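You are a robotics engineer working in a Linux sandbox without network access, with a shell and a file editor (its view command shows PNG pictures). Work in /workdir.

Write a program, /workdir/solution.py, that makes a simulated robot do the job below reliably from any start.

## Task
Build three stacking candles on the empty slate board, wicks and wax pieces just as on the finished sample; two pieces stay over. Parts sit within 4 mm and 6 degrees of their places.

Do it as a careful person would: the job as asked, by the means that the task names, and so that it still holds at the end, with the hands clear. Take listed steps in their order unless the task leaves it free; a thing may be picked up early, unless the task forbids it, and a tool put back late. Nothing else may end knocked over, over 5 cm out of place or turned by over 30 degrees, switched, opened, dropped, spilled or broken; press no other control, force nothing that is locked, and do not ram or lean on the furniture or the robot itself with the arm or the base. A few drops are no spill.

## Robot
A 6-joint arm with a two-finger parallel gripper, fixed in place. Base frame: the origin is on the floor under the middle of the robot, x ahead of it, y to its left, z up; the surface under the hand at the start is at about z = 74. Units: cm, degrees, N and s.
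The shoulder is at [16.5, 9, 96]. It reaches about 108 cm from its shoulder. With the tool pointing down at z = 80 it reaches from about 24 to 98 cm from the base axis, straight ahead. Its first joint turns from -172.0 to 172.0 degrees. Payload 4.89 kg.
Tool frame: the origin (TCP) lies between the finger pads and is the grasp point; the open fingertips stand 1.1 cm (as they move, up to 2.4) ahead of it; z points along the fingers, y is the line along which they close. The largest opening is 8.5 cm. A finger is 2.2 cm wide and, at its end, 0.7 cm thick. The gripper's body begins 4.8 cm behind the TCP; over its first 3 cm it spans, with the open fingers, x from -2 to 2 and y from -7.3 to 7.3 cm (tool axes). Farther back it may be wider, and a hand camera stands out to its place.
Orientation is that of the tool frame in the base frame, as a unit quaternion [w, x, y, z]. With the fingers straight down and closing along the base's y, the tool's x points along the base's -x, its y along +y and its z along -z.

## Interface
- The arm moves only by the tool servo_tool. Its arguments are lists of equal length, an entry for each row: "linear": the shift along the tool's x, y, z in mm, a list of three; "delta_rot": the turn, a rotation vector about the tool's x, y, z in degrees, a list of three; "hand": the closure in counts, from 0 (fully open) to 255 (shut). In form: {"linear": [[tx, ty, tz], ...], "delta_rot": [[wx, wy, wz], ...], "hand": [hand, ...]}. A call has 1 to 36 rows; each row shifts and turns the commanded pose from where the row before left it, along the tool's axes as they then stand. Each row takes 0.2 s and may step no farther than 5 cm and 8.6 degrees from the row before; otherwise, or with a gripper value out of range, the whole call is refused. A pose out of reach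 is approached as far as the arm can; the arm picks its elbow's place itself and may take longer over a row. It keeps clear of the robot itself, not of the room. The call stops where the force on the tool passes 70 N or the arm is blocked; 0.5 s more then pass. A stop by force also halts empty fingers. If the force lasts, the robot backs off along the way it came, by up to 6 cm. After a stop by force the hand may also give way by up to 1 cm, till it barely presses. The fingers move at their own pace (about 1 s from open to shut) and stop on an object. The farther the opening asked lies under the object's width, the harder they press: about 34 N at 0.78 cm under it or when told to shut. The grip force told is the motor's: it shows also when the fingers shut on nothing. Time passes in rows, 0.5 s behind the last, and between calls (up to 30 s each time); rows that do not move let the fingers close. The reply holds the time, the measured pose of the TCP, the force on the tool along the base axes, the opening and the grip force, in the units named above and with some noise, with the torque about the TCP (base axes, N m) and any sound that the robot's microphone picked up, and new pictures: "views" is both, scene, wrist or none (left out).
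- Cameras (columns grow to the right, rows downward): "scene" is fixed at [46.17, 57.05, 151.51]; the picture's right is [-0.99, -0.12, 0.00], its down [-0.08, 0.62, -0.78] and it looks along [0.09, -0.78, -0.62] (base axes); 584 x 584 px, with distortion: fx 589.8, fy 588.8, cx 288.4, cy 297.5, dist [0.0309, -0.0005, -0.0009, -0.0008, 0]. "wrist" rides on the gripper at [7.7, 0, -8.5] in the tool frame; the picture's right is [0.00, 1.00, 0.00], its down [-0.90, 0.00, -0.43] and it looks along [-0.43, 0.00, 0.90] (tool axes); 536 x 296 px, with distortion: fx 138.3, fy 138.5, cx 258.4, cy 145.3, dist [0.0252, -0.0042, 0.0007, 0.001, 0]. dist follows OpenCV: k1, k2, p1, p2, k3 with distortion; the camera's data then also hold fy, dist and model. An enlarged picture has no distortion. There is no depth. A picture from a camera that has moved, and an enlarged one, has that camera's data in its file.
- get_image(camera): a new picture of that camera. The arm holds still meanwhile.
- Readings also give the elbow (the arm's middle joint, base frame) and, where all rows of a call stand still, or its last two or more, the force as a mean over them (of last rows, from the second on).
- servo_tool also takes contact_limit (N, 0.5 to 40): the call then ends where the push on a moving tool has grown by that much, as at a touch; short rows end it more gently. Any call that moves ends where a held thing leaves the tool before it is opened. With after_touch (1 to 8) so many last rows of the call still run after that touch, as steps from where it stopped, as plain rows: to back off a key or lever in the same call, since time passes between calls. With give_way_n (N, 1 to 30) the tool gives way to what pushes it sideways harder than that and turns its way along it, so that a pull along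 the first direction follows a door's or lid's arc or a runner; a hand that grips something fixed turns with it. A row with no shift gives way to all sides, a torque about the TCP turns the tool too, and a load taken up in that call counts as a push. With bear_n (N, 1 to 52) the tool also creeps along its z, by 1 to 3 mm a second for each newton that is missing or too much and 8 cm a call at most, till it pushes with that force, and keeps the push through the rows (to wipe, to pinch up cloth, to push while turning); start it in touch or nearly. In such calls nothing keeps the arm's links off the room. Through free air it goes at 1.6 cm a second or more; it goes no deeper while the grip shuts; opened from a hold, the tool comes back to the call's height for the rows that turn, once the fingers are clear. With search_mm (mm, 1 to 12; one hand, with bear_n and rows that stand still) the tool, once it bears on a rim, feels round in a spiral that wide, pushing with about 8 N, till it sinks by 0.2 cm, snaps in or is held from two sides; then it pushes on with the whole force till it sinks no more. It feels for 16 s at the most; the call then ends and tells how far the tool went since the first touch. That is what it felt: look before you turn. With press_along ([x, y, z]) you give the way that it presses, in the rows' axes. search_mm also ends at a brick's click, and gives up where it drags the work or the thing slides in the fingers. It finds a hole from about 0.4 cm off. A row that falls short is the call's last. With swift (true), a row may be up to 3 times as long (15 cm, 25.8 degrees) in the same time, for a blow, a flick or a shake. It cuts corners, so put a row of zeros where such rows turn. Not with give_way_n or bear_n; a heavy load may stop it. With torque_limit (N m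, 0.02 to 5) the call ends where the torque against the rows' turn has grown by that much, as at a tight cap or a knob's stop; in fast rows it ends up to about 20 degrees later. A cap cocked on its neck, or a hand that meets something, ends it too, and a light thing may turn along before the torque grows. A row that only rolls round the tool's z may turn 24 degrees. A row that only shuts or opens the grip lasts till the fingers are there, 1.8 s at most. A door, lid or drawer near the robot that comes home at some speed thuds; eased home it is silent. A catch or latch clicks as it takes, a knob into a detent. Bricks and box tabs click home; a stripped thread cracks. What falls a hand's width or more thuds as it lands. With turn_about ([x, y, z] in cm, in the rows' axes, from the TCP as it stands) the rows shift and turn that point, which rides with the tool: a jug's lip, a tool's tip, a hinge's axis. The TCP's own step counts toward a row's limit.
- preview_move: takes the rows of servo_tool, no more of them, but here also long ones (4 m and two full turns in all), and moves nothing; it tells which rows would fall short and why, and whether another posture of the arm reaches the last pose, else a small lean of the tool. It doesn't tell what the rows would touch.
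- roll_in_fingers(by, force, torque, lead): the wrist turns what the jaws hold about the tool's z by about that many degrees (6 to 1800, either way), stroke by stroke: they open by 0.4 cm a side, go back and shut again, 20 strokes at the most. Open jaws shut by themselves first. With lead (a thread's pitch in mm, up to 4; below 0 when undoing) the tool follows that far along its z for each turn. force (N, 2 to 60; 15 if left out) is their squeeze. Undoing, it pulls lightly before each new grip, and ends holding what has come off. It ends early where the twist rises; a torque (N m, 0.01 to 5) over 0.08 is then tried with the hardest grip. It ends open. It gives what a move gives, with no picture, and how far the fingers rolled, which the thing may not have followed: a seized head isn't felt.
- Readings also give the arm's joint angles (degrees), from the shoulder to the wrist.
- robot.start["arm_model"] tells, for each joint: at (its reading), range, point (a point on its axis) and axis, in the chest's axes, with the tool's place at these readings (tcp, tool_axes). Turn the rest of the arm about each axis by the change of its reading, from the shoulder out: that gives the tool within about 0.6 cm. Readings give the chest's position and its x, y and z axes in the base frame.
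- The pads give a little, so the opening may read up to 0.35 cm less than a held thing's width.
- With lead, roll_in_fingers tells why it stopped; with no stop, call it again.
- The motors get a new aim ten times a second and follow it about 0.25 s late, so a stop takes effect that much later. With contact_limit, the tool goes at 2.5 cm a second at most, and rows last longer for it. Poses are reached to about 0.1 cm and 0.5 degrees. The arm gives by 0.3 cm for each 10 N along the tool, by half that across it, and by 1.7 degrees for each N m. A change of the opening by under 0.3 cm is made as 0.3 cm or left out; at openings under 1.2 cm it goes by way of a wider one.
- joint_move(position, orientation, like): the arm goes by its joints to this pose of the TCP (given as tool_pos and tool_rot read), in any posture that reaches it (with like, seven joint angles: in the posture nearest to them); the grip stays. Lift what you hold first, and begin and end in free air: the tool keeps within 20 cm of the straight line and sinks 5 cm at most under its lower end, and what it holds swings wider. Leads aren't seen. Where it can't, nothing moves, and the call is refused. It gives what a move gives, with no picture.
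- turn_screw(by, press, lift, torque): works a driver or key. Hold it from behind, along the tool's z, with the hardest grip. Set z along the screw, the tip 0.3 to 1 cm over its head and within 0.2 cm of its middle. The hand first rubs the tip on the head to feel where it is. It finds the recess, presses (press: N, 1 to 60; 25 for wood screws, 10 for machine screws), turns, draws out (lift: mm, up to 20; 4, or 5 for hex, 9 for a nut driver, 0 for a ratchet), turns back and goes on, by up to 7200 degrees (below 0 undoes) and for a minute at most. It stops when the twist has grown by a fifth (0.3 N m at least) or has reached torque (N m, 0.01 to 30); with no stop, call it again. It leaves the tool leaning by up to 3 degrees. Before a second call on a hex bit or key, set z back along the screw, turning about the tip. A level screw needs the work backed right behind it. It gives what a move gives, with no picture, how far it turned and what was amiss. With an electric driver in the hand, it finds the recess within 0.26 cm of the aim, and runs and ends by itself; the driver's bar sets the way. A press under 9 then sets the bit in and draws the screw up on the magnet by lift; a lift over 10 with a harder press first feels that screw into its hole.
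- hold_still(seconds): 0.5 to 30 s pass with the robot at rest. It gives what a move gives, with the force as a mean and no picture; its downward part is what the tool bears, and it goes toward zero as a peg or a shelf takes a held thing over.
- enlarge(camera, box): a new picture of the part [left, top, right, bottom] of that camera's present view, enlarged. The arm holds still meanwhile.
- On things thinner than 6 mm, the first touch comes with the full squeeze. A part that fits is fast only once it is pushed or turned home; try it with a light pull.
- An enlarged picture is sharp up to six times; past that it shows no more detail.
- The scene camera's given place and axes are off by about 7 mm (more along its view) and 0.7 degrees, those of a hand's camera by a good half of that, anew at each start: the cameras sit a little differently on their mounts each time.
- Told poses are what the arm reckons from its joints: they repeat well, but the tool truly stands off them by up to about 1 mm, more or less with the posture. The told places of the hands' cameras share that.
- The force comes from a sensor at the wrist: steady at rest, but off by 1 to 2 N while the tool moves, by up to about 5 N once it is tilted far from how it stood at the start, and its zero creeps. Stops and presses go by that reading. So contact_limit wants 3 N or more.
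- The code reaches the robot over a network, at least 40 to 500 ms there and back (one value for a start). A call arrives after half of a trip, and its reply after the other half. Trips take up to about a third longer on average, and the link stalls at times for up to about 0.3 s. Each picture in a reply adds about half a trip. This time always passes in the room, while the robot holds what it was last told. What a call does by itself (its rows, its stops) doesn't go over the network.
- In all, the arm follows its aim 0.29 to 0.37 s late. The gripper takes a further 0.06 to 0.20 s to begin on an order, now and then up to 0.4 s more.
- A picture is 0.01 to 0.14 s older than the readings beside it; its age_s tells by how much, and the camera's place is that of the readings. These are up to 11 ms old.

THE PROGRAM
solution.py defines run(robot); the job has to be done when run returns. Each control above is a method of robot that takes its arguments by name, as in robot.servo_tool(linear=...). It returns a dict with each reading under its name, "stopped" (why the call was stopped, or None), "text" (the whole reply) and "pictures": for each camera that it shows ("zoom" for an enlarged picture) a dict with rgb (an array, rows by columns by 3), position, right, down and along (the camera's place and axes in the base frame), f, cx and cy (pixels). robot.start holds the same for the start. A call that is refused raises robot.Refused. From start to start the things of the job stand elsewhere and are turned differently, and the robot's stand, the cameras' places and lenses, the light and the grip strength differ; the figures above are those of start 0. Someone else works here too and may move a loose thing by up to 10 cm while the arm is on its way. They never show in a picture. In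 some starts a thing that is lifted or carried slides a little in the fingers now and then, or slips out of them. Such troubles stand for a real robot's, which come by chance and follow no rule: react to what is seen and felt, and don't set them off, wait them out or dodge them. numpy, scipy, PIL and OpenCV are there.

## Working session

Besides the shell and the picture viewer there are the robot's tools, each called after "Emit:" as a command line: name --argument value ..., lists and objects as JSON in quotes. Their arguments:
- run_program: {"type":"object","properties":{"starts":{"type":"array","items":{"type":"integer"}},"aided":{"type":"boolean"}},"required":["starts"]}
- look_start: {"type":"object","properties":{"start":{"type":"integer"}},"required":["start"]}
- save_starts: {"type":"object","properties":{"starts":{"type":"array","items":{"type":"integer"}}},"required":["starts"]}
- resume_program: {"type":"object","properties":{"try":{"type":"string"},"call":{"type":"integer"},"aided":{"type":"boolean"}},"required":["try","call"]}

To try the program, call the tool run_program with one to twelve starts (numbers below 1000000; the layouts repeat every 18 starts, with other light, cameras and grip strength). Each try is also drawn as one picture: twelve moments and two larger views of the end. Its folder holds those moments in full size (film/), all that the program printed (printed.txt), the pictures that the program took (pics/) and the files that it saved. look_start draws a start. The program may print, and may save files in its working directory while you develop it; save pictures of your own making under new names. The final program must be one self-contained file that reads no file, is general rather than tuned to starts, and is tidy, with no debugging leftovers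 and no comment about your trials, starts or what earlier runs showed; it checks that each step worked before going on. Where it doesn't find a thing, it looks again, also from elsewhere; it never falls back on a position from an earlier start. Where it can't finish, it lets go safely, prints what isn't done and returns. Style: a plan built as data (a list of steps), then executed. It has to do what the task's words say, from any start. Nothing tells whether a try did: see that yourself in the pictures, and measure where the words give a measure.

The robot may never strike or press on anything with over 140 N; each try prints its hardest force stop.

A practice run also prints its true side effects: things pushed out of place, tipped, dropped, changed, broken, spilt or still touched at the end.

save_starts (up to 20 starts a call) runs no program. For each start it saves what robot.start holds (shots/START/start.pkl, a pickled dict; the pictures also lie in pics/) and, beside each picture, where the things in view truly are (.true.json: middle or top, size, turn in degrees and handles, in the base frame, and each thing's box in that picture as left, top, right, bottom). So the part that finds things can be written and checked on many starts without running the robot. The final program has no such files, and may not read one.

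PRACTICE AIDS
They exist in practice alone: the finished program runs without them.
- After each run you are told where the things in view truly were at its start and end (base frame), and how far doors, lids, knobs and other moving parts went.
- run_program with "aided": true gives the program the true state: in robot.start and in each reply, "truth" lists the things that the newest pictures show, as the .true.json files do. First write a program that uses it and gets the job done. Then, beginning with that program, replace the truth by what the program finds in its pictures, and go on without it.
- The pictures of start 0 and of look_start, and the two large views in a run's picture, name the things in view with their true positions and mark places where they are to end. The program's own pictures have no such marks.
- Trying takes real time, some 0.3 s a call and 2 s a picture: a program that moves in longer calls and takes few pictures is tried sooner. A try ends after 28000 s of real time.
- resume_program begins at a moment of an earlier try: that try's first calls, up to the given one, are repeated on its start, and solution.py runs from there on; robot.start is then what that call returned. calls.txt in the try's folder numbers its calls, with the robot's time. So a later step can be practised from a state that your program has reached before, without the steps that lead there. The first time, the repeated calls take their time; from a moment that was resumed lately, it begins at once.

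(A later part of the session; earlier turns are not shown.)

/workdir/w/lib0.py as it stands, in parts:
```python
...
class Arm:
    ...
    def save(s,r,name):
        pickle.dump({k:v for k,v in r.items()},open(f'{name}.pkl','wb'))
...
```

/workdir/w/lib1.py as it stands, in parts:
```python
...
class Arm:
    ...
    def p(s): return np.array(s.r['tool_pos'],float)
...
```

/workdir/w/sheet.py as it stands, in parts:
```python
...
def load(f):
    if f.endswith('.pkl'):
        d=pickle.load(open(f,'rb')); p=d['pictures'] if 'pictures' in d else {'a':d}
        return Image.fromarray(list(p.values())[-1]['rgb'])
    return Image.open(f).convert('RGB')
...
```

```bash
cd /workdir; df -h . | tail -1; du -sh runs/*; ls runs/007_start10/pics | head -8; cat runs/007_start10/pics/$(ls runs/007_start10/pics | grep json | sed -n 4p); echo; head -5 runs/007_start10/calls.txt; ls runs/007_start10/film; grep -m3 -A3 "STOP" runs/006_start10/printed.txt | cut -c1-100 | head -3; python3 - <<'E'
import pickle
d=pickle.load(open('/workdir/runs/007_start10/cal0.pkl','rb')); print(d['arm'])
E
cat > w/t.py <<'E'
import pickle,numpy as np,cv2
from PIL import Image
V=pickle.load(open('views10.pkl','rb'))
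U=np.array([[-1,-1,0],[1,-1,0],[0,0,2**.5]])/2**.5
def ortho(n,z,u0,v0,w,h,res):
    c,img=V[n]; uu,vv=np.meshgrid(np.arange(u0,u0+w,res),np.arange(v0+h,v0,-res)); q=(uu[...,None]*U[0]+vv[...,None]*U[1]+[0,0,z]-c[0])@c[1]
    m=(c[3]+c[2]*q[...,:2]/q[...,2:]).astype('f4'); return cv2.remap(img,m,None,cv2.INTER_CUBIC)
a=[np.clip(ortho(n,z,-34,71,11,20,.04)*1.5,0,255).astype('u1') for z in (77.0,77.4) for n in ('rackz0','rackz1')]
b=ortho('cal6',76.3,-26,70,35,16,.04)
b=np.pad(b,((0,0),(0,1100-b.shape[1]),(0,0)))
Image.fromarray(np.vstack([np.hstack(a),b])).save('a.png')
E
cd w; python3 t.py
```

```text
/dev/vda        252G  1.6G   80G   2% /
768K	runs/002_start5
4.7M	runs/003_start17
14M	runs/004_start17
15M	runs/005_start10
31M	runs/006_start10
29M	runs/007_start10
000_scene.json
000_scene.png
000_wrist.json
000_wrist.png
005_zoom.json
005_zoom.png
007_zoom.json
007_zoom.png
{"position": [51.16, -39.02, 90.94], "right": [0.7051, 0.7091, 0.0029], "down": [0.348, -0.3496, 0.8698], "along": [0.6178, -0.6124, -0.4933], "f": 304.9, "cx": 269.3, "cy": 231.8, "age_s": 0.033}
1 2.5 s servo_tool
2 5.7 s servo_tool
3 7.9 s servo_tool
4 8.2 s enlarge
5 10.5 s servo_tool
00_0s.png
01_6s.png
02_20s.png
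03_27s.png
04_38s.png
05_45s.png
06_57s.png
07_63s.png
08_76s.png
09_81s.png
10_92s.png
11_96s.png
STOP stopped in row 5: the force on the tool changed by as much as was asked; the commanded pose now
move [ 54.07 -55.39  80.74] err [-0.02 -0.04  1.86] [-0.04 -0.04  0.07] F [0.6, -0.9, 0.0] w 0.6 54.
clock: 54.4
{'stopped': None, 'text': "clock: 7.9\ntool_pos: [59.09, -46.97, 88.31]\ntool_rot: [0.0, 0.382, 0.924, -0.001]\nft_force: [0.2, 0.4, -0.3]\nmean force: [0.87, -0.03, -0.67]\nft_torque: [-0.03, 0.04, 0.01]\nwidth: 8.53\ngrasp_force: 0.0\njoint angles: [-52.4, 35.7, 0.0, 81.7, 117.4, 90.1, -7.5]\nelbow: [21.71, -19.21, 130.49]\njoints allow a turn about the tool's z of: [180.0, -160.0]\nchest position: [0.0, -0.01, 96.0]\nchest axes: [[1.0, 0.0, 0.0], [0.0, 1.0, 0.0], [0.0, 0.0, 1.0]]", 'clock': 7.9, 'tool_pos': [59.09, -46.97, 88.31], 'tool_rot': [0.0, 0.382, 0.924, -0.001], 'ft_force': [0.2, 0.4, -0.3], 'mean force': [0.87, -0.03, -0.67], 'ft_torque': [-0.03, 0.04, 0.01], 'width': 8.53, 'grasp_force': 0.0, 'joint angles': [-52.4, 35.7, 0.0, 81.7, 117.4, 90.1, -7.5], 'elbow': [21.71, -19.21, 130.49], "joints allow a turn about the tool's z of": [180.0, -160.0], 'chest position': [0.0, -0.01, 96.0], 'chest axes': [[1.0, 0.0, 0.0], [0.0, 1.0, 0.0], [0.0, 0.0, 1.0]]}
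```

View /workdir/w/a.png

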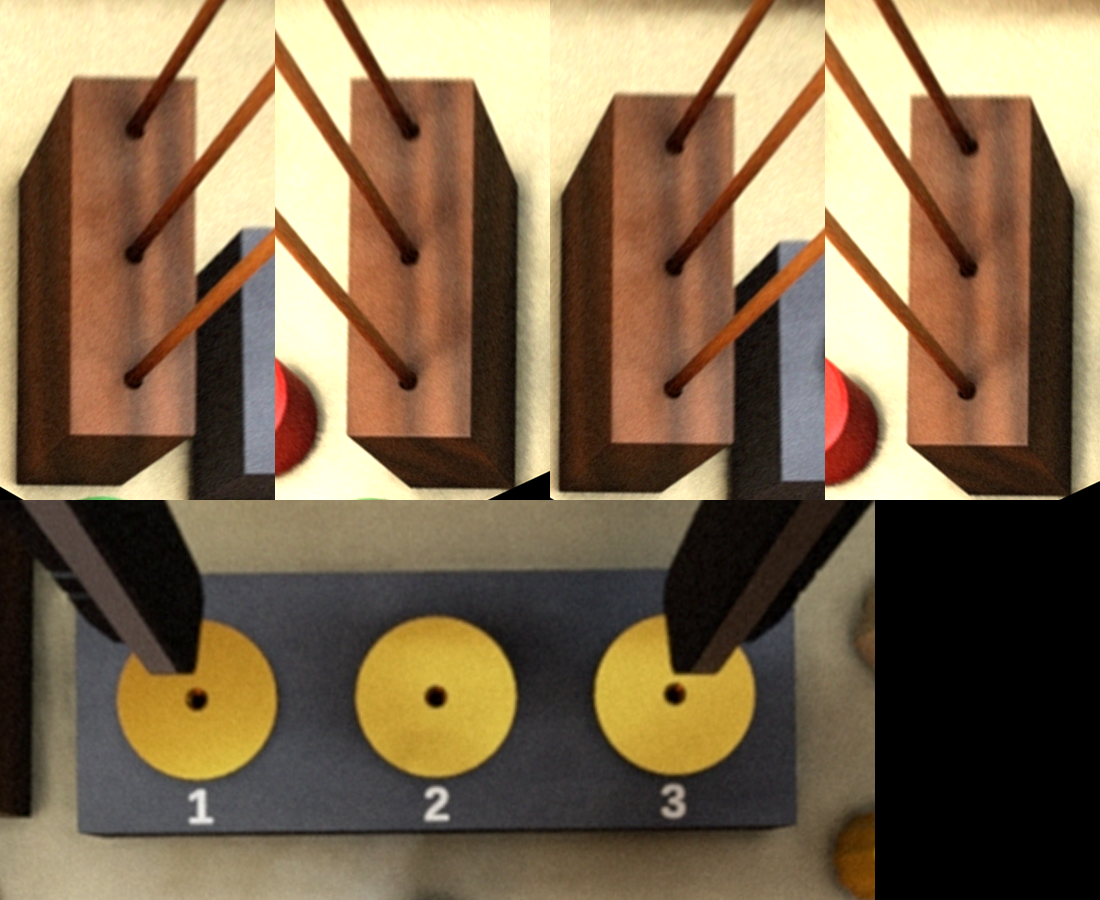

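```bash
cd /workdir/src; cat > a_base.py <<'E'
"""Builds three stacking candles on the empty slate board, just as on the finished sample.

The hand camera finds the table and the things on it, is calibrated on the board and reads the
sample. From that a list of steps is made and carried out. The hand works leaning, so that a wick
passes beside the gripper and each piece can be carried all the way down to its seat.

Units are cm, degrees and N, in the base frame. A hand pose is the array [x, y, z, heading, lean]:
the place of the TCP, the direction that the fingers lean towards, and their angle from plumb.
"""
import heapq
import itertools
from dataclasses import dataclass, field, replace
from functools import cached_property
from typing import Callable

import cv2
import numpy as np
from scipy.spatial.transform import Rotation

# The workplace and the kit.
TABLE_Z = 74.0
TABLE_SIZE = (116.3, 39.8)
SILL_DEPTH, SILL_UNDER, SILL_TOP = 9.2, 23.7, 26.6
WINDOW_DEPTH = 5.0
BOARD_SIZE = (29.0, 10.4, 2.4)
SOCKET_PITCH, SOCKET_DEPTH, SAUCER_RADIUS, NUMBER_OFFSET = 9.5, 1.55, 3.19, 4.3
RACK_SIZE = (14.2, 4.9, 3.0)
RACK_PITCH, RACK_DEPTH = 5.0, 2.2
WICK_RADIUS, WICK_LENGTHS = 0.3, (14.1, 16.7, 19.9)
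WICK_SURPLUS = 2.7  # by how much a wick is longer than its stack of pieces
HOLE_RADIUS, HOLE_CHAMFER, EDGE_CHAMFER = 0.385, 0.2, 0.11

# The robot.
UPPER_ARM, FOREARM, WRIST_SIDE, WRIST_LINK, WRIST_TO_TCP = 42.5, 39.2, 13.3, 10.0, 24.2
FULL_OPENING, COUNTS_PER_CM = 8.5, 30.0
MAX_ROWS = 36

UP = np.array([0.0, 0.0, 1.0])


class Failed(Exception):
    """A step did not work out."""


# ---------------------------------------------------------------------------------- geometry

def unit(v):
    return v / np.maximum(np.linalg.norm(v, axis=-1, keepdims=True), 1e-9)


def direction(angle):
    """Level unit vector(s) at this angle from the base's x."""
    a = np.radians(angle)
    return np.stack([np.cos(a), np.sin(a), np.zeros_like(a)], axis=-1)


def angle_of(v):
    return float(np.degrees(np.arctan2(v[1], v[0])))


def wrap(angle, period=360.0):
    return (angle + period / 2) % period - period / 2


def turn(vector):
    """Rotation matrix of a rotation vector in degrees."""
    return cv2.Rodrigues(np.radians(np.asarray(vector, float)))[0]


def span(reach, step):
    """Values from -reach to reach, about a step apart, with 0 among them."""
    n = round(reach / step)
    return np.linspace(-reach, reach, 2 * n + 1) if n else np.zeros(1)


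def lattice(*values):
    return np.stack(np.meshgrid(*values, indexing="ij"), axis=-1).reshape(-1, len(values))


@dataclass
class Frame:
    """Where a thing is and how it is turned."""
    place: np.ndarray
    axes: np.ndarray = field(default_factory=lambda: np.eye(3))

    @staticmethod
    def level(place, yaw):
        return Frame(np.asarray(place, float), turn(UP * yaw))

    @property
    def yaw(self):
        return angle_of(self.axes[:, 0])

    @property
    def tilt(self):
        return float(np.degrees(np.arccos(np.clip(self.axes[2, 2], -1, 1))))

    def out(self, points):
        """From this frame to the base frame."""
        return np.asarray(points, float) @ self.axes.T + self.place

    def into(self, points):
        """From the base frame to this frame."""
        return (np.asarray(points, float) - self.place) @ self.axes

    def carry(self, inner):
        return Frame(self.out(inner.place), self.axes @ inner.axes)

    def relative(self, outer):
        return Frame(self.into(outer.place), self.axes.T @ outer.axes)


def tool_frame(pose):
    ahead, lean = direction(pose[3]), np.radians(pose[4])
    x = -ahead * np.cos(lean) - UP * np.sin(lean)
    z = ahead * np.sin(lean) - UP * np.cos(lean)
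    return Frame(np.array(pose[:3], float), np.stack([x, np.cross(z, x), z], axis=1))


def hand_pose(place, heading, lean):
    return np.array([*place, heading, lean], float)


def shifted(pose, shift):
    return pose + np.array([*shift, 0.0, 0.0])


def between(start, end, step, turn_step):
    """The poses on the straight way from one pose to another, without the first."""
    change = end - start
    count = max(np.linalg.norm(change[:3]) / step, np.linalg.norm(change[3:]) / turn_step, 1)
    return np.linspace(start, end, int(np.ceil(count)) + 1)[1:]


E
cat > b_bodies.py <<'E'
# ---------------------------------------------------------------------------- models of things
# A model tells which of its edges a camera sees, as line segments in the model's own frame.

def loop(points):
    return np.stack([points, np.roll(points, -1, axis=0)], axis=1)


def circle(radius, z, count=36):
    return direction(np.arange(count) * 360 / count) * radius + UP * z


def silhouette(points, eye):
    """The outline of a convex cloud of points."""
    sight = unit(points.mean(axis=0) - eye)
    across = np.linalg.svd(sight[None])[2][1:]
    flat = (points - eye) @ across.T / ((points - eye) @ sight)[:, None]
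    return loop(points[cv2.convexHull(flat.astype(np.float32), returnPoints=False)[:, 0]])


class Shape:
    """A wax piece: rings (radius, height) around a hole, with the origin under its middle."""

    def __init__(self, name, profile, sides=0, rib_depth=0.0, creases=(0, 1, 2, 3)):
        self.name, self.sides, self.creases = name, sides, creases
        self.radius, self.height = np.max(profile, axis=0)
        self.period = 360 / sides if sides else 0.0
        self.width = 2 * self.radius * np.cos(np.radians(self.period / 2))
        self.top_radius = profile[-1][0]
        self.prism = bool(sides) and not rib_depth
        angles = np.linspace(0, 360, sides if self.prism else 72, endpoint=False)
        dent = rib_depth * (1 - np.cos(np.radians(angles * sides))) / 2
        self.rings = np.array([direction(angles) * (r - dent)[:, None] + UP * z for r, z in profile])

    @cached_property
    def faces(self):
        """Outward normals of the bands of faces: the bottom, those between rings, the top."""
        around = np.roll(self.rings, -1, axis=1) - self.rings
        bands = np.cross(around[:-1], np.diff(self.rings, axis=0))
        cap = np.broadcast_to(UP, (1, *bands.shape[1:]))
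        return np.concatenate([-cap, bands, cap])

    def outline(self, eye):
        return silhouette(self.rings.reshape(-1, 3), eye)

    def edges(self, eye):
        found = [self.outline(eye)]
        for k in self.creases:
            sight = eye - self.rings[k]
            k %= len(self.rings)
            found.append(loop(self.rings[k])[((self.faces[k:k + 2] * sight).sum(-1) > 0).all(0)])
        if self.prism:
            facing = (self.faces[2] * (eye - self.rings[1])).sum(-1) > 0
            found.append(self.rings[1:3].swapaxes(0, 1)[facing & np.roll(facing, 1)])
        for z, outward in ((0.0, -1), (self.height, 1)):
            rise = (eye[2] - z) * outward
            if rise > 0:
                throat = circle(HOLE_RADIUS, z - outward * HOLE_CHAMFER)
                at_mouth = throat + (eye - throat) * HOLE_CHAMFER / (rise + HOLE_CHAMFER)
                visible = np.linalg.norm(at_mouth[:, :2], axis=1) < HOLE_RADIUS + HOLE_CHAMFER
                found += [loop(circle(HOLE_RADIUS + HOLE_CHAMFER, z)), loop(throat)[visible]]
        return np.concatenate(found)


def chamfered(radius, height, inset=EDGE_CHAMFER):
    return [(radius - inset, 0), (radius, EDGE_CHAMFER),
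            (radius, height - EDGE_CHAMFER), (radius - inset, height)]


SHAPES = {shape.name: shape for shape in (
    Shape("disc", chamfered(2.7, 1.6)),
    Shape("hexagon", chamfered(2.6, 2.2, 0.13), sides=6),
    Shape("drum", chamfered(2.1, 2.8), sides=12, rib_depth=0.19),
    Shape("cube", chamfered(2.45, 3.4, 0.15), sides=4),
    Shape("cone", [(2.1, 0), (2.2, EDGE_CHAMFER), (2.2, 1.1), (0.8, 3.6)], creases=(0, -1)),
    Shape("ball", [(2.2 * np.cos(a), 1.9 + 2.2 * np.sin(a))
                   for a in np.linspace(-1, 1, 15) * np.arcsin(1.9 / 2.2)], creases=(0, -1)))}


@dataclass
class Stick:
    """The stretch of a wick between two heights on its axis; it may begin at the tapered foot."""
    low: float
    high: float
    with_foot: bool = False

    def edges(self, eye):
        if self.with_foot:
            rings = [(0.16, self.low), (WICK_RADIUS, self.low + 0.35), (WICK_RADIUS, self.high)]
            outline = silhouette(np.concatenate([circle(r, z) for r, z in rings]), eye)
            return outline[outline[:, :, 2].min(axis=1) < self.high]
        side = unit(np.cross(UP, eye)) * WICK_RADIUS
        return np.array([[s * side + UP * self.low, s * side + UP * self.high] for s in (1, -1)])


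@dataclass
class Lines:
    """Edges that show from wherever the camera looks."""
    segments: np.ndarray

    def edges(self, eye):
        return self.segments


def rectangle(length, width, z=0.0):
    corners = np.array([[-1, 1, 0], [-1, -1, 0], [1, -1, 0], [1, 1, 0]]) * [length / 2, width / 2, 0]
    return loop(corners + UP * z)


# Table, boards and rack have their origin in the middle of their top and x along their length.
# The table's y points to the wall; a board's numbers are on its -y side and count along x.
SOCKETS = np.outer([-1, 0, 1], [SOCKET_PITCH, 0, 0])
RACK_HOLES = np.outer([-1, 0, 1], [RACK_PITCH, 0, 0])
TABLE_EDGES = Lines(rectangle(*TABLE_SIZE)[:3])
RACK_EDGES = Lines(rectangle(*RACK_SIZE[:2]))
SAUCERS = Lines(np.concatenate([loop(circle(SAUCER_RADIUS, 0, 72) + s) for s in SOCKETS]))
BOARD_EDGES = Lines(np.concatenate([SAUCERS.segments, rectangle(*BOARD_SIZE[:2], z=-0.15)]))


E
cat > c_vision.py <<'E'
# ------------------------------------------------------------------------------------ pictures

@dataclass
class Shot:
    """A picture and its camera, whose axes are the picture's right, down and along."""
    rgb: np.ndarray
    camera: Frame
    focal: float
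    centre: np.ndarray

    @staticmethod
    def of(picture):
        u, _, v = np.linalg.svd(np.stack([picture[k] for k in ("right", "down", "along")], axis=1))
        return Shot(cv2.GaussianBlur(picture["rgb"].astype(np.float32), (0, 0), 0.7),
                    Frame(np.array(picture["position"], float), u @ v),
                    picture["f"], np.array([picture["cx"], picture["cy"]]))

    def corrected(self, mount):
        """The same picture, with the camera shifted, turned and its focal length scaled."""
        camera = self.camera.carry(Frame(mount[:3], turn(mount[3:6])))
        return replace(self, camera=camera, focal=self.focal * (1 + mount[6]))

    def project(self, points):
        seen = self.camera.into(points)
        return self.centre + self.focal * seen[..., :2] / np.maximum(seen[..., 2:], 1e-3)

    def shows(self, pixels, border=2):
        return ((pixels > border) & (pixels < np.array(self.rgb.shape[1::-1]) - 1 - border)).all(-1)

    def at(self, pixels):
        grid = np.clip(pixels, -1e4, 1e4).astype(np.float32).reshape(len(pixels), -1, 2)
        colours = cv2.remap(self.rgb, grid, None, cv2.INTER_LINEAR, borderMode=cv2.BORDER_REPLICATE)
        return colours.reshape(*pixels.shape[:-1], 3)

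    def pixels_per_cm(self, place):
        return self.focal / max(self.camera.into(place)[2], 1.0)

    def gradients(self, blur):
        """The products xx, xy and yy of the colour gradient, per pixel."""
        image = cv2.GaussianBlur(self.rgb, (0, 0), blur)
        dy, dx = np.gradient(image * blur, axis=(0, 1))
        return np.stack([(dx * dx).sum(-1), (dx * dy).sum(-1), (dy * dy).sum(-1)], axis=-1)


def trace(shot, segments, frame, count):
    """About count points along these segments of a thing, with their normals in the picture."""
    ends = shot.project(frame.out(segments))
    lengths = np.linalg.norm(np.diff(shot.camera.into(frame.out(segments)), axis=1)[:, 0], axis=1)
    lengths *= np.sqrt(np.maximum(1e-4, 1 - (unit(np.diff(segments, axis=1)[:, 0]) * unit(
        frame.into(shot.camera.place) - segments[:, 0])).sum(-1) ** 2))
    total = np.cumsum(lengths)
    marks = (np.arange(count) + 0.5) / count * total[-1]
    index = np.searchsorted(total, marks)
    part = ((total[index] - marks) / lengths[index])[:, None]
    points = segments[index, 0] * part + segments[index, 1] * (1 - part)
    return points, unit(ends[index, 1] - ends[index, 0]) @ np.array([[0.0, -1.0], [1.0, 0.0]])


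def visible_edges(shot, model, frame, count=240):
    return trace(shot, model.edges(frame.into(shot.camera.place)), frame, count)


def nearest_edges(shot, pixels, normals, reach):
    """How far along each normal the best colour edge lies, and how strong it is."""
    offsets = span(reach + 1, 0.5)
    line = pixels[:, None] + offsets[:, None] * normals[:, None]
    along = normals[:, None, ::-1] * [1.5, -1.5]
    colours = sum(shot.at(line + k * along) for k in (-1, 0, 1)) / 3
    slope = np.linalg.norm(np.gradient(colours, 0.5, axis=1), axis=2)
    peak = (slope[:, 1:-1] >= slope[:, :-2]) & (slope[:, 1:-1] > slope[:, 2:])
    merit = peak * np.sqrt(slope[:, 1:-1]) * np.exp(-0.5 * (offsets[1:-1] / reach) ** 2)
    best = merit.argmax(axis=1) + 1
    before, top, after = (slope[np.arange(len(best)), best + k] for k in (-1, 0, 1))
    fraction = np.clip(0.5 * (after - before) / (2 * top - before - after + 1e-6), -0.5, 0.5)
    return offsets[best] + 0.5 * fraction, top * (merit.max(axis=1) > 0) * shot.shows(pixels)


def edge_support(shots, model, frame):
    """The share of a model's edges in view that the pictures bear out, from 0 to 1."""
    shares = []
    for shot in shots:
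        points, normals = visible_edges(shot, model, frame)
        pixels = shot.project(frame.out(points))
        slack = max(0.8, 0.035 * shot.pixels_per_cm(frame.place))
        offset, strength = nearest_edges(shot, pixels, normals, 2.5 * slack)
        share = strength ** 2 / (strength ** 2 + 9) * np.exp(-0.5 * (offset / slack) ** 2)
        shares.append(share[shot.shows(pixels)])
    shares = np.concatenate(shares)
    return float(shares.sum() / max(len(shares), 100))


def scan(shots, model, turns, places, step):
    """Of these turns and places, about a step apart, the one whose edges the pictures show best."""
    scores = np.zeros((len(turns), len(places)))
    middle = places.mean(axis=0)
    for shot in shots:
        gradients = shot.gradients(max(0.8, 0.45 * step * shot.pixels_per_cm(middle)))
        for k, axes in enumerate(turns):
            points, normals = visible_edges(shot, model, Frame(middle, axes), 120)
            pixels = shot.project(points @ axes.T + places[:, None])
            inside = shot.shows(pixels)
            column, row = np.moveaxis(np.rint(pixels * inside[..., None]).astype(int), -1, 0)
            xx, xy, yy = np.moveaxis(gradients[row, column], -1, 0)
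            x, y = normals.T
            across = xx * x * x + 2 * xy * x * y + yy * y * y
            strength = np.sqrt(np.maximum(across - 6 * (xx + yy - across), 0))
            scores[k] += (inside * strength / (strength + 6)).mean(axis=1)
    k, j = np.unravel_index(scores.argmax(), scores.shape)
    return Frame(places[j], turns[k])


def align(shots, model, frame, spread, reach, basis=np.eye(3), mount_spread=np.zeros(7)):
    """Fits a model's edges to the pictures, looking for them up to reach cm away.

    spread tells how far the frame may be off: along and about the axes of basis. mount_spread
    tells the same of the camera. Gives the frame and the correction of the camera's mount.
    """
    spreads = np.array([*spread, *mount_spread], float)
    free = np.flatnonzero(spreads)
    change = np.zeros(len(spreads))

    def moved(x):
        return Frame(frame.place + basis @ x[:3], turn(basis @ x[3:6]) @ frame.axes)

    def misfit(x, matches):
        now = moved(x)
        return np.concatenate([((shot.corrected(x[6:]).project(now.out(points)) - pixels) * normals)
                               .sum(-1) for shot, points, pixels, normals in matches])

    for radius in np.geomspace(max(2.0, reach * shots[0].pixels_per_cm(frame.place)), 2.0, 6):
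        matches, trust = [], []
        for shot in shots:
            view = shot.corrected(change[6:])
            points, normals = visible_edges(view, model, moved(change))
            pixels = view.project(moved(change).out(points))
            offset, strength = nearest_edges(view, pixels, normals, radius)
            matches.append((shot, points, pixels + offset[:, None] * normals, normals))
            trust.append(strength ** 2 / (strength ** 2 + 16))
        for _ in range(3):
            error = misfit(change, matches)
            slopes = np.stack([misfit(change + 1e-3 * np.eye(len(change))[k], matches) - error
                               for k in free], axis=1) * 1e3
            weight = np.concatenate(trust) / (1 + (error / (0.35 * radius)) ** 2) ** 2 / radius ** 2
            prior = 1 / spreads[free] ** 2
            change[free] -= np.linalg.solve((slopes.T * weight) @ slopes + np.diag(prior),
                                            (slopes.T * weight) @ error + prior * change[free])
    return moved(change), change[6:]


# ------------------------------------------------------------------------- views from straight up

def soft(value, threshold, width):
    """Near 1 above the threshold and near 0 below it."""
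    return 0.5 + 0.5 * np.tanh((value - threshold) / width)


@dataclass
class TopView:
    """A level plane as seen from straight above: log colours, by the x and y of a frame."""
    frame: Frame
    cell: float
    points: np.ndarray
    colour: np.ndarray
    known: np.ndarray

    @staticmethod
    def of(shots, frame, size, cell):
        """Each spot is taken from the nearest camera that sees it."""
        xs, ys = span(size[0] / 2, cell), span(size[1] / 2, cell)
        points = frame.out(lattice(xs, ys, [0.0]).reshape(len(xs), len(ys), 3))
        colour, distance = np.zeros(points.shape, np.float32), np.full(points.shape[:2], np.inf)
        for shot in shots:
            pixels = shot.project(points)
            here = np.linalg.norm(points - shot.camera.place, axis=-1)
            better = shot.shows(pixels) & (here < distance)
            colour[better], distance[better] = np.log(shot.at(pixels) + 6)[better], here[better]
        return TopView(frame, cell, points, colour, np.isfinite(distance))

    @cached_property
    def tint(self):
        """Log red, green and blue as against the usual colour of the plane; 0 where unseen."""
        tint = (self.colour - np.median(self.colour[self.known], axis=0)) * self.known[..., None]
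        return np.moveaxis(tint, -1, 0)

    def best_match(self, layers, size, allowed=True):
        """The level frame where the patterns (functions of x and y) fit their maps best."""
        reach = span(round(np.hypot(*size) / 2 / self.cell + 4) * self.cell, self.cell)
        offsets = lattice(reach, reach, [0.0]).reshape(len(reach), len(reach), 3)
        best = (-np.inf, None)
        for yaw in np.arange(0, 180, 90 * self.cell / max(size)):
            x, y, _ = np.moveaxis(offsets @ turn(UP * yaw), -1, 0)
            score = sum(cv2.filter2D(np.float32(image), -1, np.float32(pattern(x, y)),
                                     borderType=cv2.BORDER_CONSTANT) for image, pattern in layers)
            score = np.where(allowed, score * self.cell ** 2 / (size[0] * size[1]), -np.inf)
            if score.max() > best[0]:
                spot = self.points[np.unravel_index(score.argmax(), score.shape)]
                best = (float(score.max()), Frame.level(spot, self.frame.yaw + yaw))
        return best


def within(x, y, size, border=0.0):
    return (abs(x) < size[0] / 2 + border) & (abs(y) < size[1] / 2 + border)


def slab(size, border):
    """The pattern of a rectangle that stands out from a border around it."""
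    return lambda x, y: 2.0 * within(x, y, size) - within(x, y, size, border)


def saucers(x, y):
    return np.hypot(x - SOCKET_PITCH * np.clip(np.rint(x / SOCKET_PITCH), -1, 1), y) < SAUCER_RADIUS


def spot_table(shots):
    """The table: a khaki rectangle on a red floor, with the wall on the side away from the robot."""
    evidence = 0
    for shot in shots:
        view = TopView.of([shot], Frame(UP * TABLE_Z), (280, 280), 1.5)
        red, green, blue = np.moveaxis(view.colour, -1, 0)
        khaki = soft(green - 0.68 * red - 0.32 * blue, -0.065, 0.02) * soft(red - blue, 0.2, 0.06)
        evidence += view.known * soft(red, np.log(45), 0.1) * (2 * khaki - 1)
    score, table = view.best_match([(evidence, slab(TABLE_SIZE, 4.5))], TABLE_SIZE)
    if table.axes[:, 1] @ table.place < 0:
        table = Frame.level(table.place, table.yaw + 180)
    return score / len(shots), table


def spot_board(view, apart_from=None):
    """A slate board with brass saucers; the empty one shows them best."""
    red, _, blue = view.tint
    slate = soft(blue - red, 0.25, 0.08) * soft(-red, 0.2, 0.1)
    brass = soft(red - blue, 0.45, 0.1)
    allowed = apart_from is None or ~within(
        *np.moveaxis(apart_from.into(view.points), -1, 0)[:2], 1.8 * np.array(BOARD_SIZE))
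    return view.best_match([(slate, lambda x, y: slab(BOARD_SIZE, 1.2)(x, y) - saucers(x, y)),
                            (brass, saucers)], BOARD_SIZE[:2], allowed)


def spot_rack(view):
    red, green, _ = view.tint
    walnut = soft(red - green, 0.14, 0.05) * soft(-red, 0.12, 0.08) * soft(green - red, -0.8, 0.1)
    return view.best_match([(walnut, slab(RACK_SIZE, 1.2))], RACK_SIZE[:2])


def numbered(shots, board):
    """The board's frame, turned so that the printed numbers are on its -y side."""
    def print_contrast(frame):
        patch = lattice(span(0.4, 0.1), span(0.6, 0.1), [0.0]) - [0, NUMBER_OFFSET, 0]
        contrasts = [0.0]
        for shot, socket in itertools.product(shots, SOCKETS):
            pixels = shot.project(frame.out([socket + patch + [dx, 0, 0] for dx in (0, -2.2, 2.2)]))
            if shot.shows(pixels).all() and frame.into(shot.camera.place)[1] < 15:
                number, *beside = np.log(shot.at(pixels).min(axis=-1).mean(axis=-1) + 6)
                contrasts.append(np.clip(number - max(beside), 0, 0.5))
        return sum(contrasts)

    return max((board, Frame.level(board.place, board.yaw + 180)), key=print_contrast)


def spot_pieces(view):
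    """Places where something as large as a piece differs from the table in hue or is brighter."""
    side = 2 * round(9 / view.cell) + 1
    levels = np.clip(128 + 60 * np.moveaxis(view.tint, 0, -1), 0, 255).astype(np.uint8)
    red, green, blue = view.tint - (np.moveaxis(cv2.medianBlur(levels, side), -1, 0) - 127.5) / 60
    other = np.maximum(soft(np.hypot(red - green, (red + green) / 2 - blue), 0.3, 0.06),
                       soft(blue, 0.2, 0.05)) * view.known
    cover = cv2.GaussianBlur(np.float32(other), (0, 0), 1.2 / view.cell)
    peaks = cover >= np.maximum(0.5, cv2.dilate(cover, np.ones((round(3 / view.cell),) * 2)))
    return view.points[peaks][np.argsort(-cover[peaks])]


E
cat > ../w/t.py <<'E'
import sys,glob,pickle,json,time
exec(''.join(open(f'/workdir/src/{n}.py').read() for n in ('a_base','b_bodies','c_vision')))
np.set_printoptions(precision=1,suppress=True)
U=np.array([[-1,-1,0],[1,-1,0]])/2**.5
for s in sorted(map(int,[p.split('/')[-1] for p in glob.glob('/workdir/shots/*')]),key=lambda s:(s%18,s)):
    d=pickle.load(open(f'/workdir/shots/{s}/start.pkl','rb')); t0=time.time()
    sh=[Shot.of(d['pictures'][c]) for c in ('scene','wrist')]
    sc,t=spot_table(sh)
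    b=json.load(open(f'/workdir/shots/{s}/pics/000_scene.true.json'))['things'][0]
    print(s%18,s,round(sc,2),U@t.place,round(t.yaw,1),'board',t.into(b['centre'])[:2],b['yaw'],'tcp',t.into(d['tool_pos'])[:2],round(time.time()-t0,1))
E
cd ../w; python3 t.py
```

```text
0 0 0.57 [-9.6 60.7] -134.7 board [0.6 0.6] -135.0 tcp [-3.8 -1.2] 0.5
0 522 0.66 [-9.6 60.7] -134.7 board [0.6 0.6] -135.0 tcp [ 12.  -10.2] 0.5
1 1 0.6 [-3.2 79.8] -134.7 board [-0.8  1.4] -135.0 tcp [  1.9 -21.6] 0.6
1 1027 0.64 [-2.1 80.9] -134.7 board [-1.8  0.4] -135.0 tcp [-34.9 -38.5] 0.6
2 2 0.57 [-4.3 66. ] -134.7 board [-0.8  1. ] -136.0 tcp [-23.4 -30.6] 0.6
2 1532 0.59 [-5.3 64.9] -134.7 board [0.2 2.1] -136.0 tcp [ -0.7 -18.8] 0.8
3 3 0.6 [-8.5 66. ] -134.7 board [0.6 0.6] -134.0 tcp [-28.7 -29.3] 0.7
3 219 0.6 [-8.5 63.9] -134.7 board [0.6 2.7] -134.0 tcp [ 39.7 -25.1] 0.7
3 2037 0.62 [-5.3 64.9] -134.7 board [-2.6  1.7] -134.0 tcp [ 19.6 -22.2] 0.7
4 4 0.69 [-17.   70.3] -134.7 board [-3.1  0.3] -133.0 tcp [ 34.2 -24. ] 0.7
4 724 0.59 [-20.2  69.2] -133.6 board [0.1 1.3] -133.0 tcp [ 45.8 -17.2] 0.7
5 5 0.68 [-0.  74.5] -134.7 board [3.7 8.5] 45.0 tcp [-10.2 -27.5] 0.6
5 1229 0.61 [-0.  76.6] -134.7 board [3.7 6.4] 45.0 tcp [-22.2 -29.6] 0.5
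6 6 0.62 [-9.6 64.9] -134.7 board [0.5 2.4] -135.0 tcp [-17.6 -23.3] 0.5
6 1734 0.59 [-9.6 64.9] -134.7 board [0.5 2.4] -135.0 tcp [-20.3 -28.4] 0.5
7 7 0.61 [-9.6 58.5] -134.7 board [0.6 2.8] -135.0 tcp [ 36.4 -12.8] 0.5
7 421 0.45 [-9.6 60.7] -135.9 board [0.6 0.6] -135.0 tcp [20.1 -8.7] 0.8
8 8 0.63 [-1.1 79.8] -134.7 board [-3.   3.5] -132.0 tcp [  6.7 -30.7] 0.8
8 926 0.61 [-4.3 80.9] -135.9 board [0.1 2.4] -132.0 tcp [ 15.3 -27.6] 0.8
9 9 0.63 [-2.1 70.3] -134.7 board [-2.4  5.6] 39.0 tcp [ 29.9 -15.8] 0.8
9 1431 0.6 [-2.1 70.3] -134.7 board [-2.4  5.5] 39.0 tcp [ 26.  -34.4] 0.8
10 10 0.67 [-8.5 80.9] -135.9 board [ 0.1 -2.8] -134.0 tcp [ 24.8 -34.4] 0.7
10 118 0.58 [-7.5 79.8] -134.7 board [-1.  -1.8] -134.0 tcp [ 29.3 -38. ] 0.7
10 1936 0.71 [-8.5 80.9] -135.9 board [ 0.1 -2.8] -134.0 tcp [-13.8 -44.1] 0.7
11 11 0.62 [-5.3 75.6] -134.7 board [3.2 9. ] 51.0 tcp [-31.8 -32.3] 0.7
11 623 0.63 [-4.3 74.5] -134.7 board [ 2.1 10.1] 51.0 tcp [ 32.1 -37.8] 0.7
12 12 0.58 [-20.2  64.9] -134.7 board [2.7 0.4] -134.0 tcp [  9.4 -10.1] 0.8
12 1128 0.58 [-19.2  66. ] -134.7 board [ 1.6 -0.7] -134.0 tcp [  0.3 -26.4] 0.8
13 13 0.59 [-10.6  76.6] -135.9 board [-2.1 -2. ] -135.0 tcp [ 33.9 -30.3] 0.6
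13 1633 0.55 [-13.8  75.6] -134.7 board [ 1.1 -0.9] -135.0 tcp [ 16.1 -31.9] 0.6
14 14 0.6 [-3.2 79.8] -134.7 board [0.9 0.3] -138.0 tcp [  4.  -30.9] 0.5
14 320 0.61 [-3.2 79.8] -134.7 board [0.9 0.3] -138.0 tcp [ 23.6 -22.2] 0.5
15 15 0.58 [-12.8  74.5] -134.7 board [-0.4  2.7] -136.0 tcp [ -3.1 -22.8] 0.5
15 825 0.62 [-16.   75.6] -134.7 board [2.8 1.6] -136.0 tcp [ 19.8 -25.7] 0.5
16 16 0.66 [-12.8  74.5] -134.7 board [-1.2 11. ] 38.0 tcp [ 34.7 -27.4] 0.5
16 1330 0.57 [-14.9  74.5] -134.7 board [ 0.9 11. ] 38.0 tcp [ 14.1 -17.6] 0.7
17 17 0.56 [-17.   74.5] -134.7 board [-3.  2.] -136.0 tcp [ 22.6 -21.7] 0.6
17 1835 0.61 [-19.2  74.5] -134.7 board [-0.9  2. ] -136.0 tcp [ 10.2 -31.7] 0.6
```

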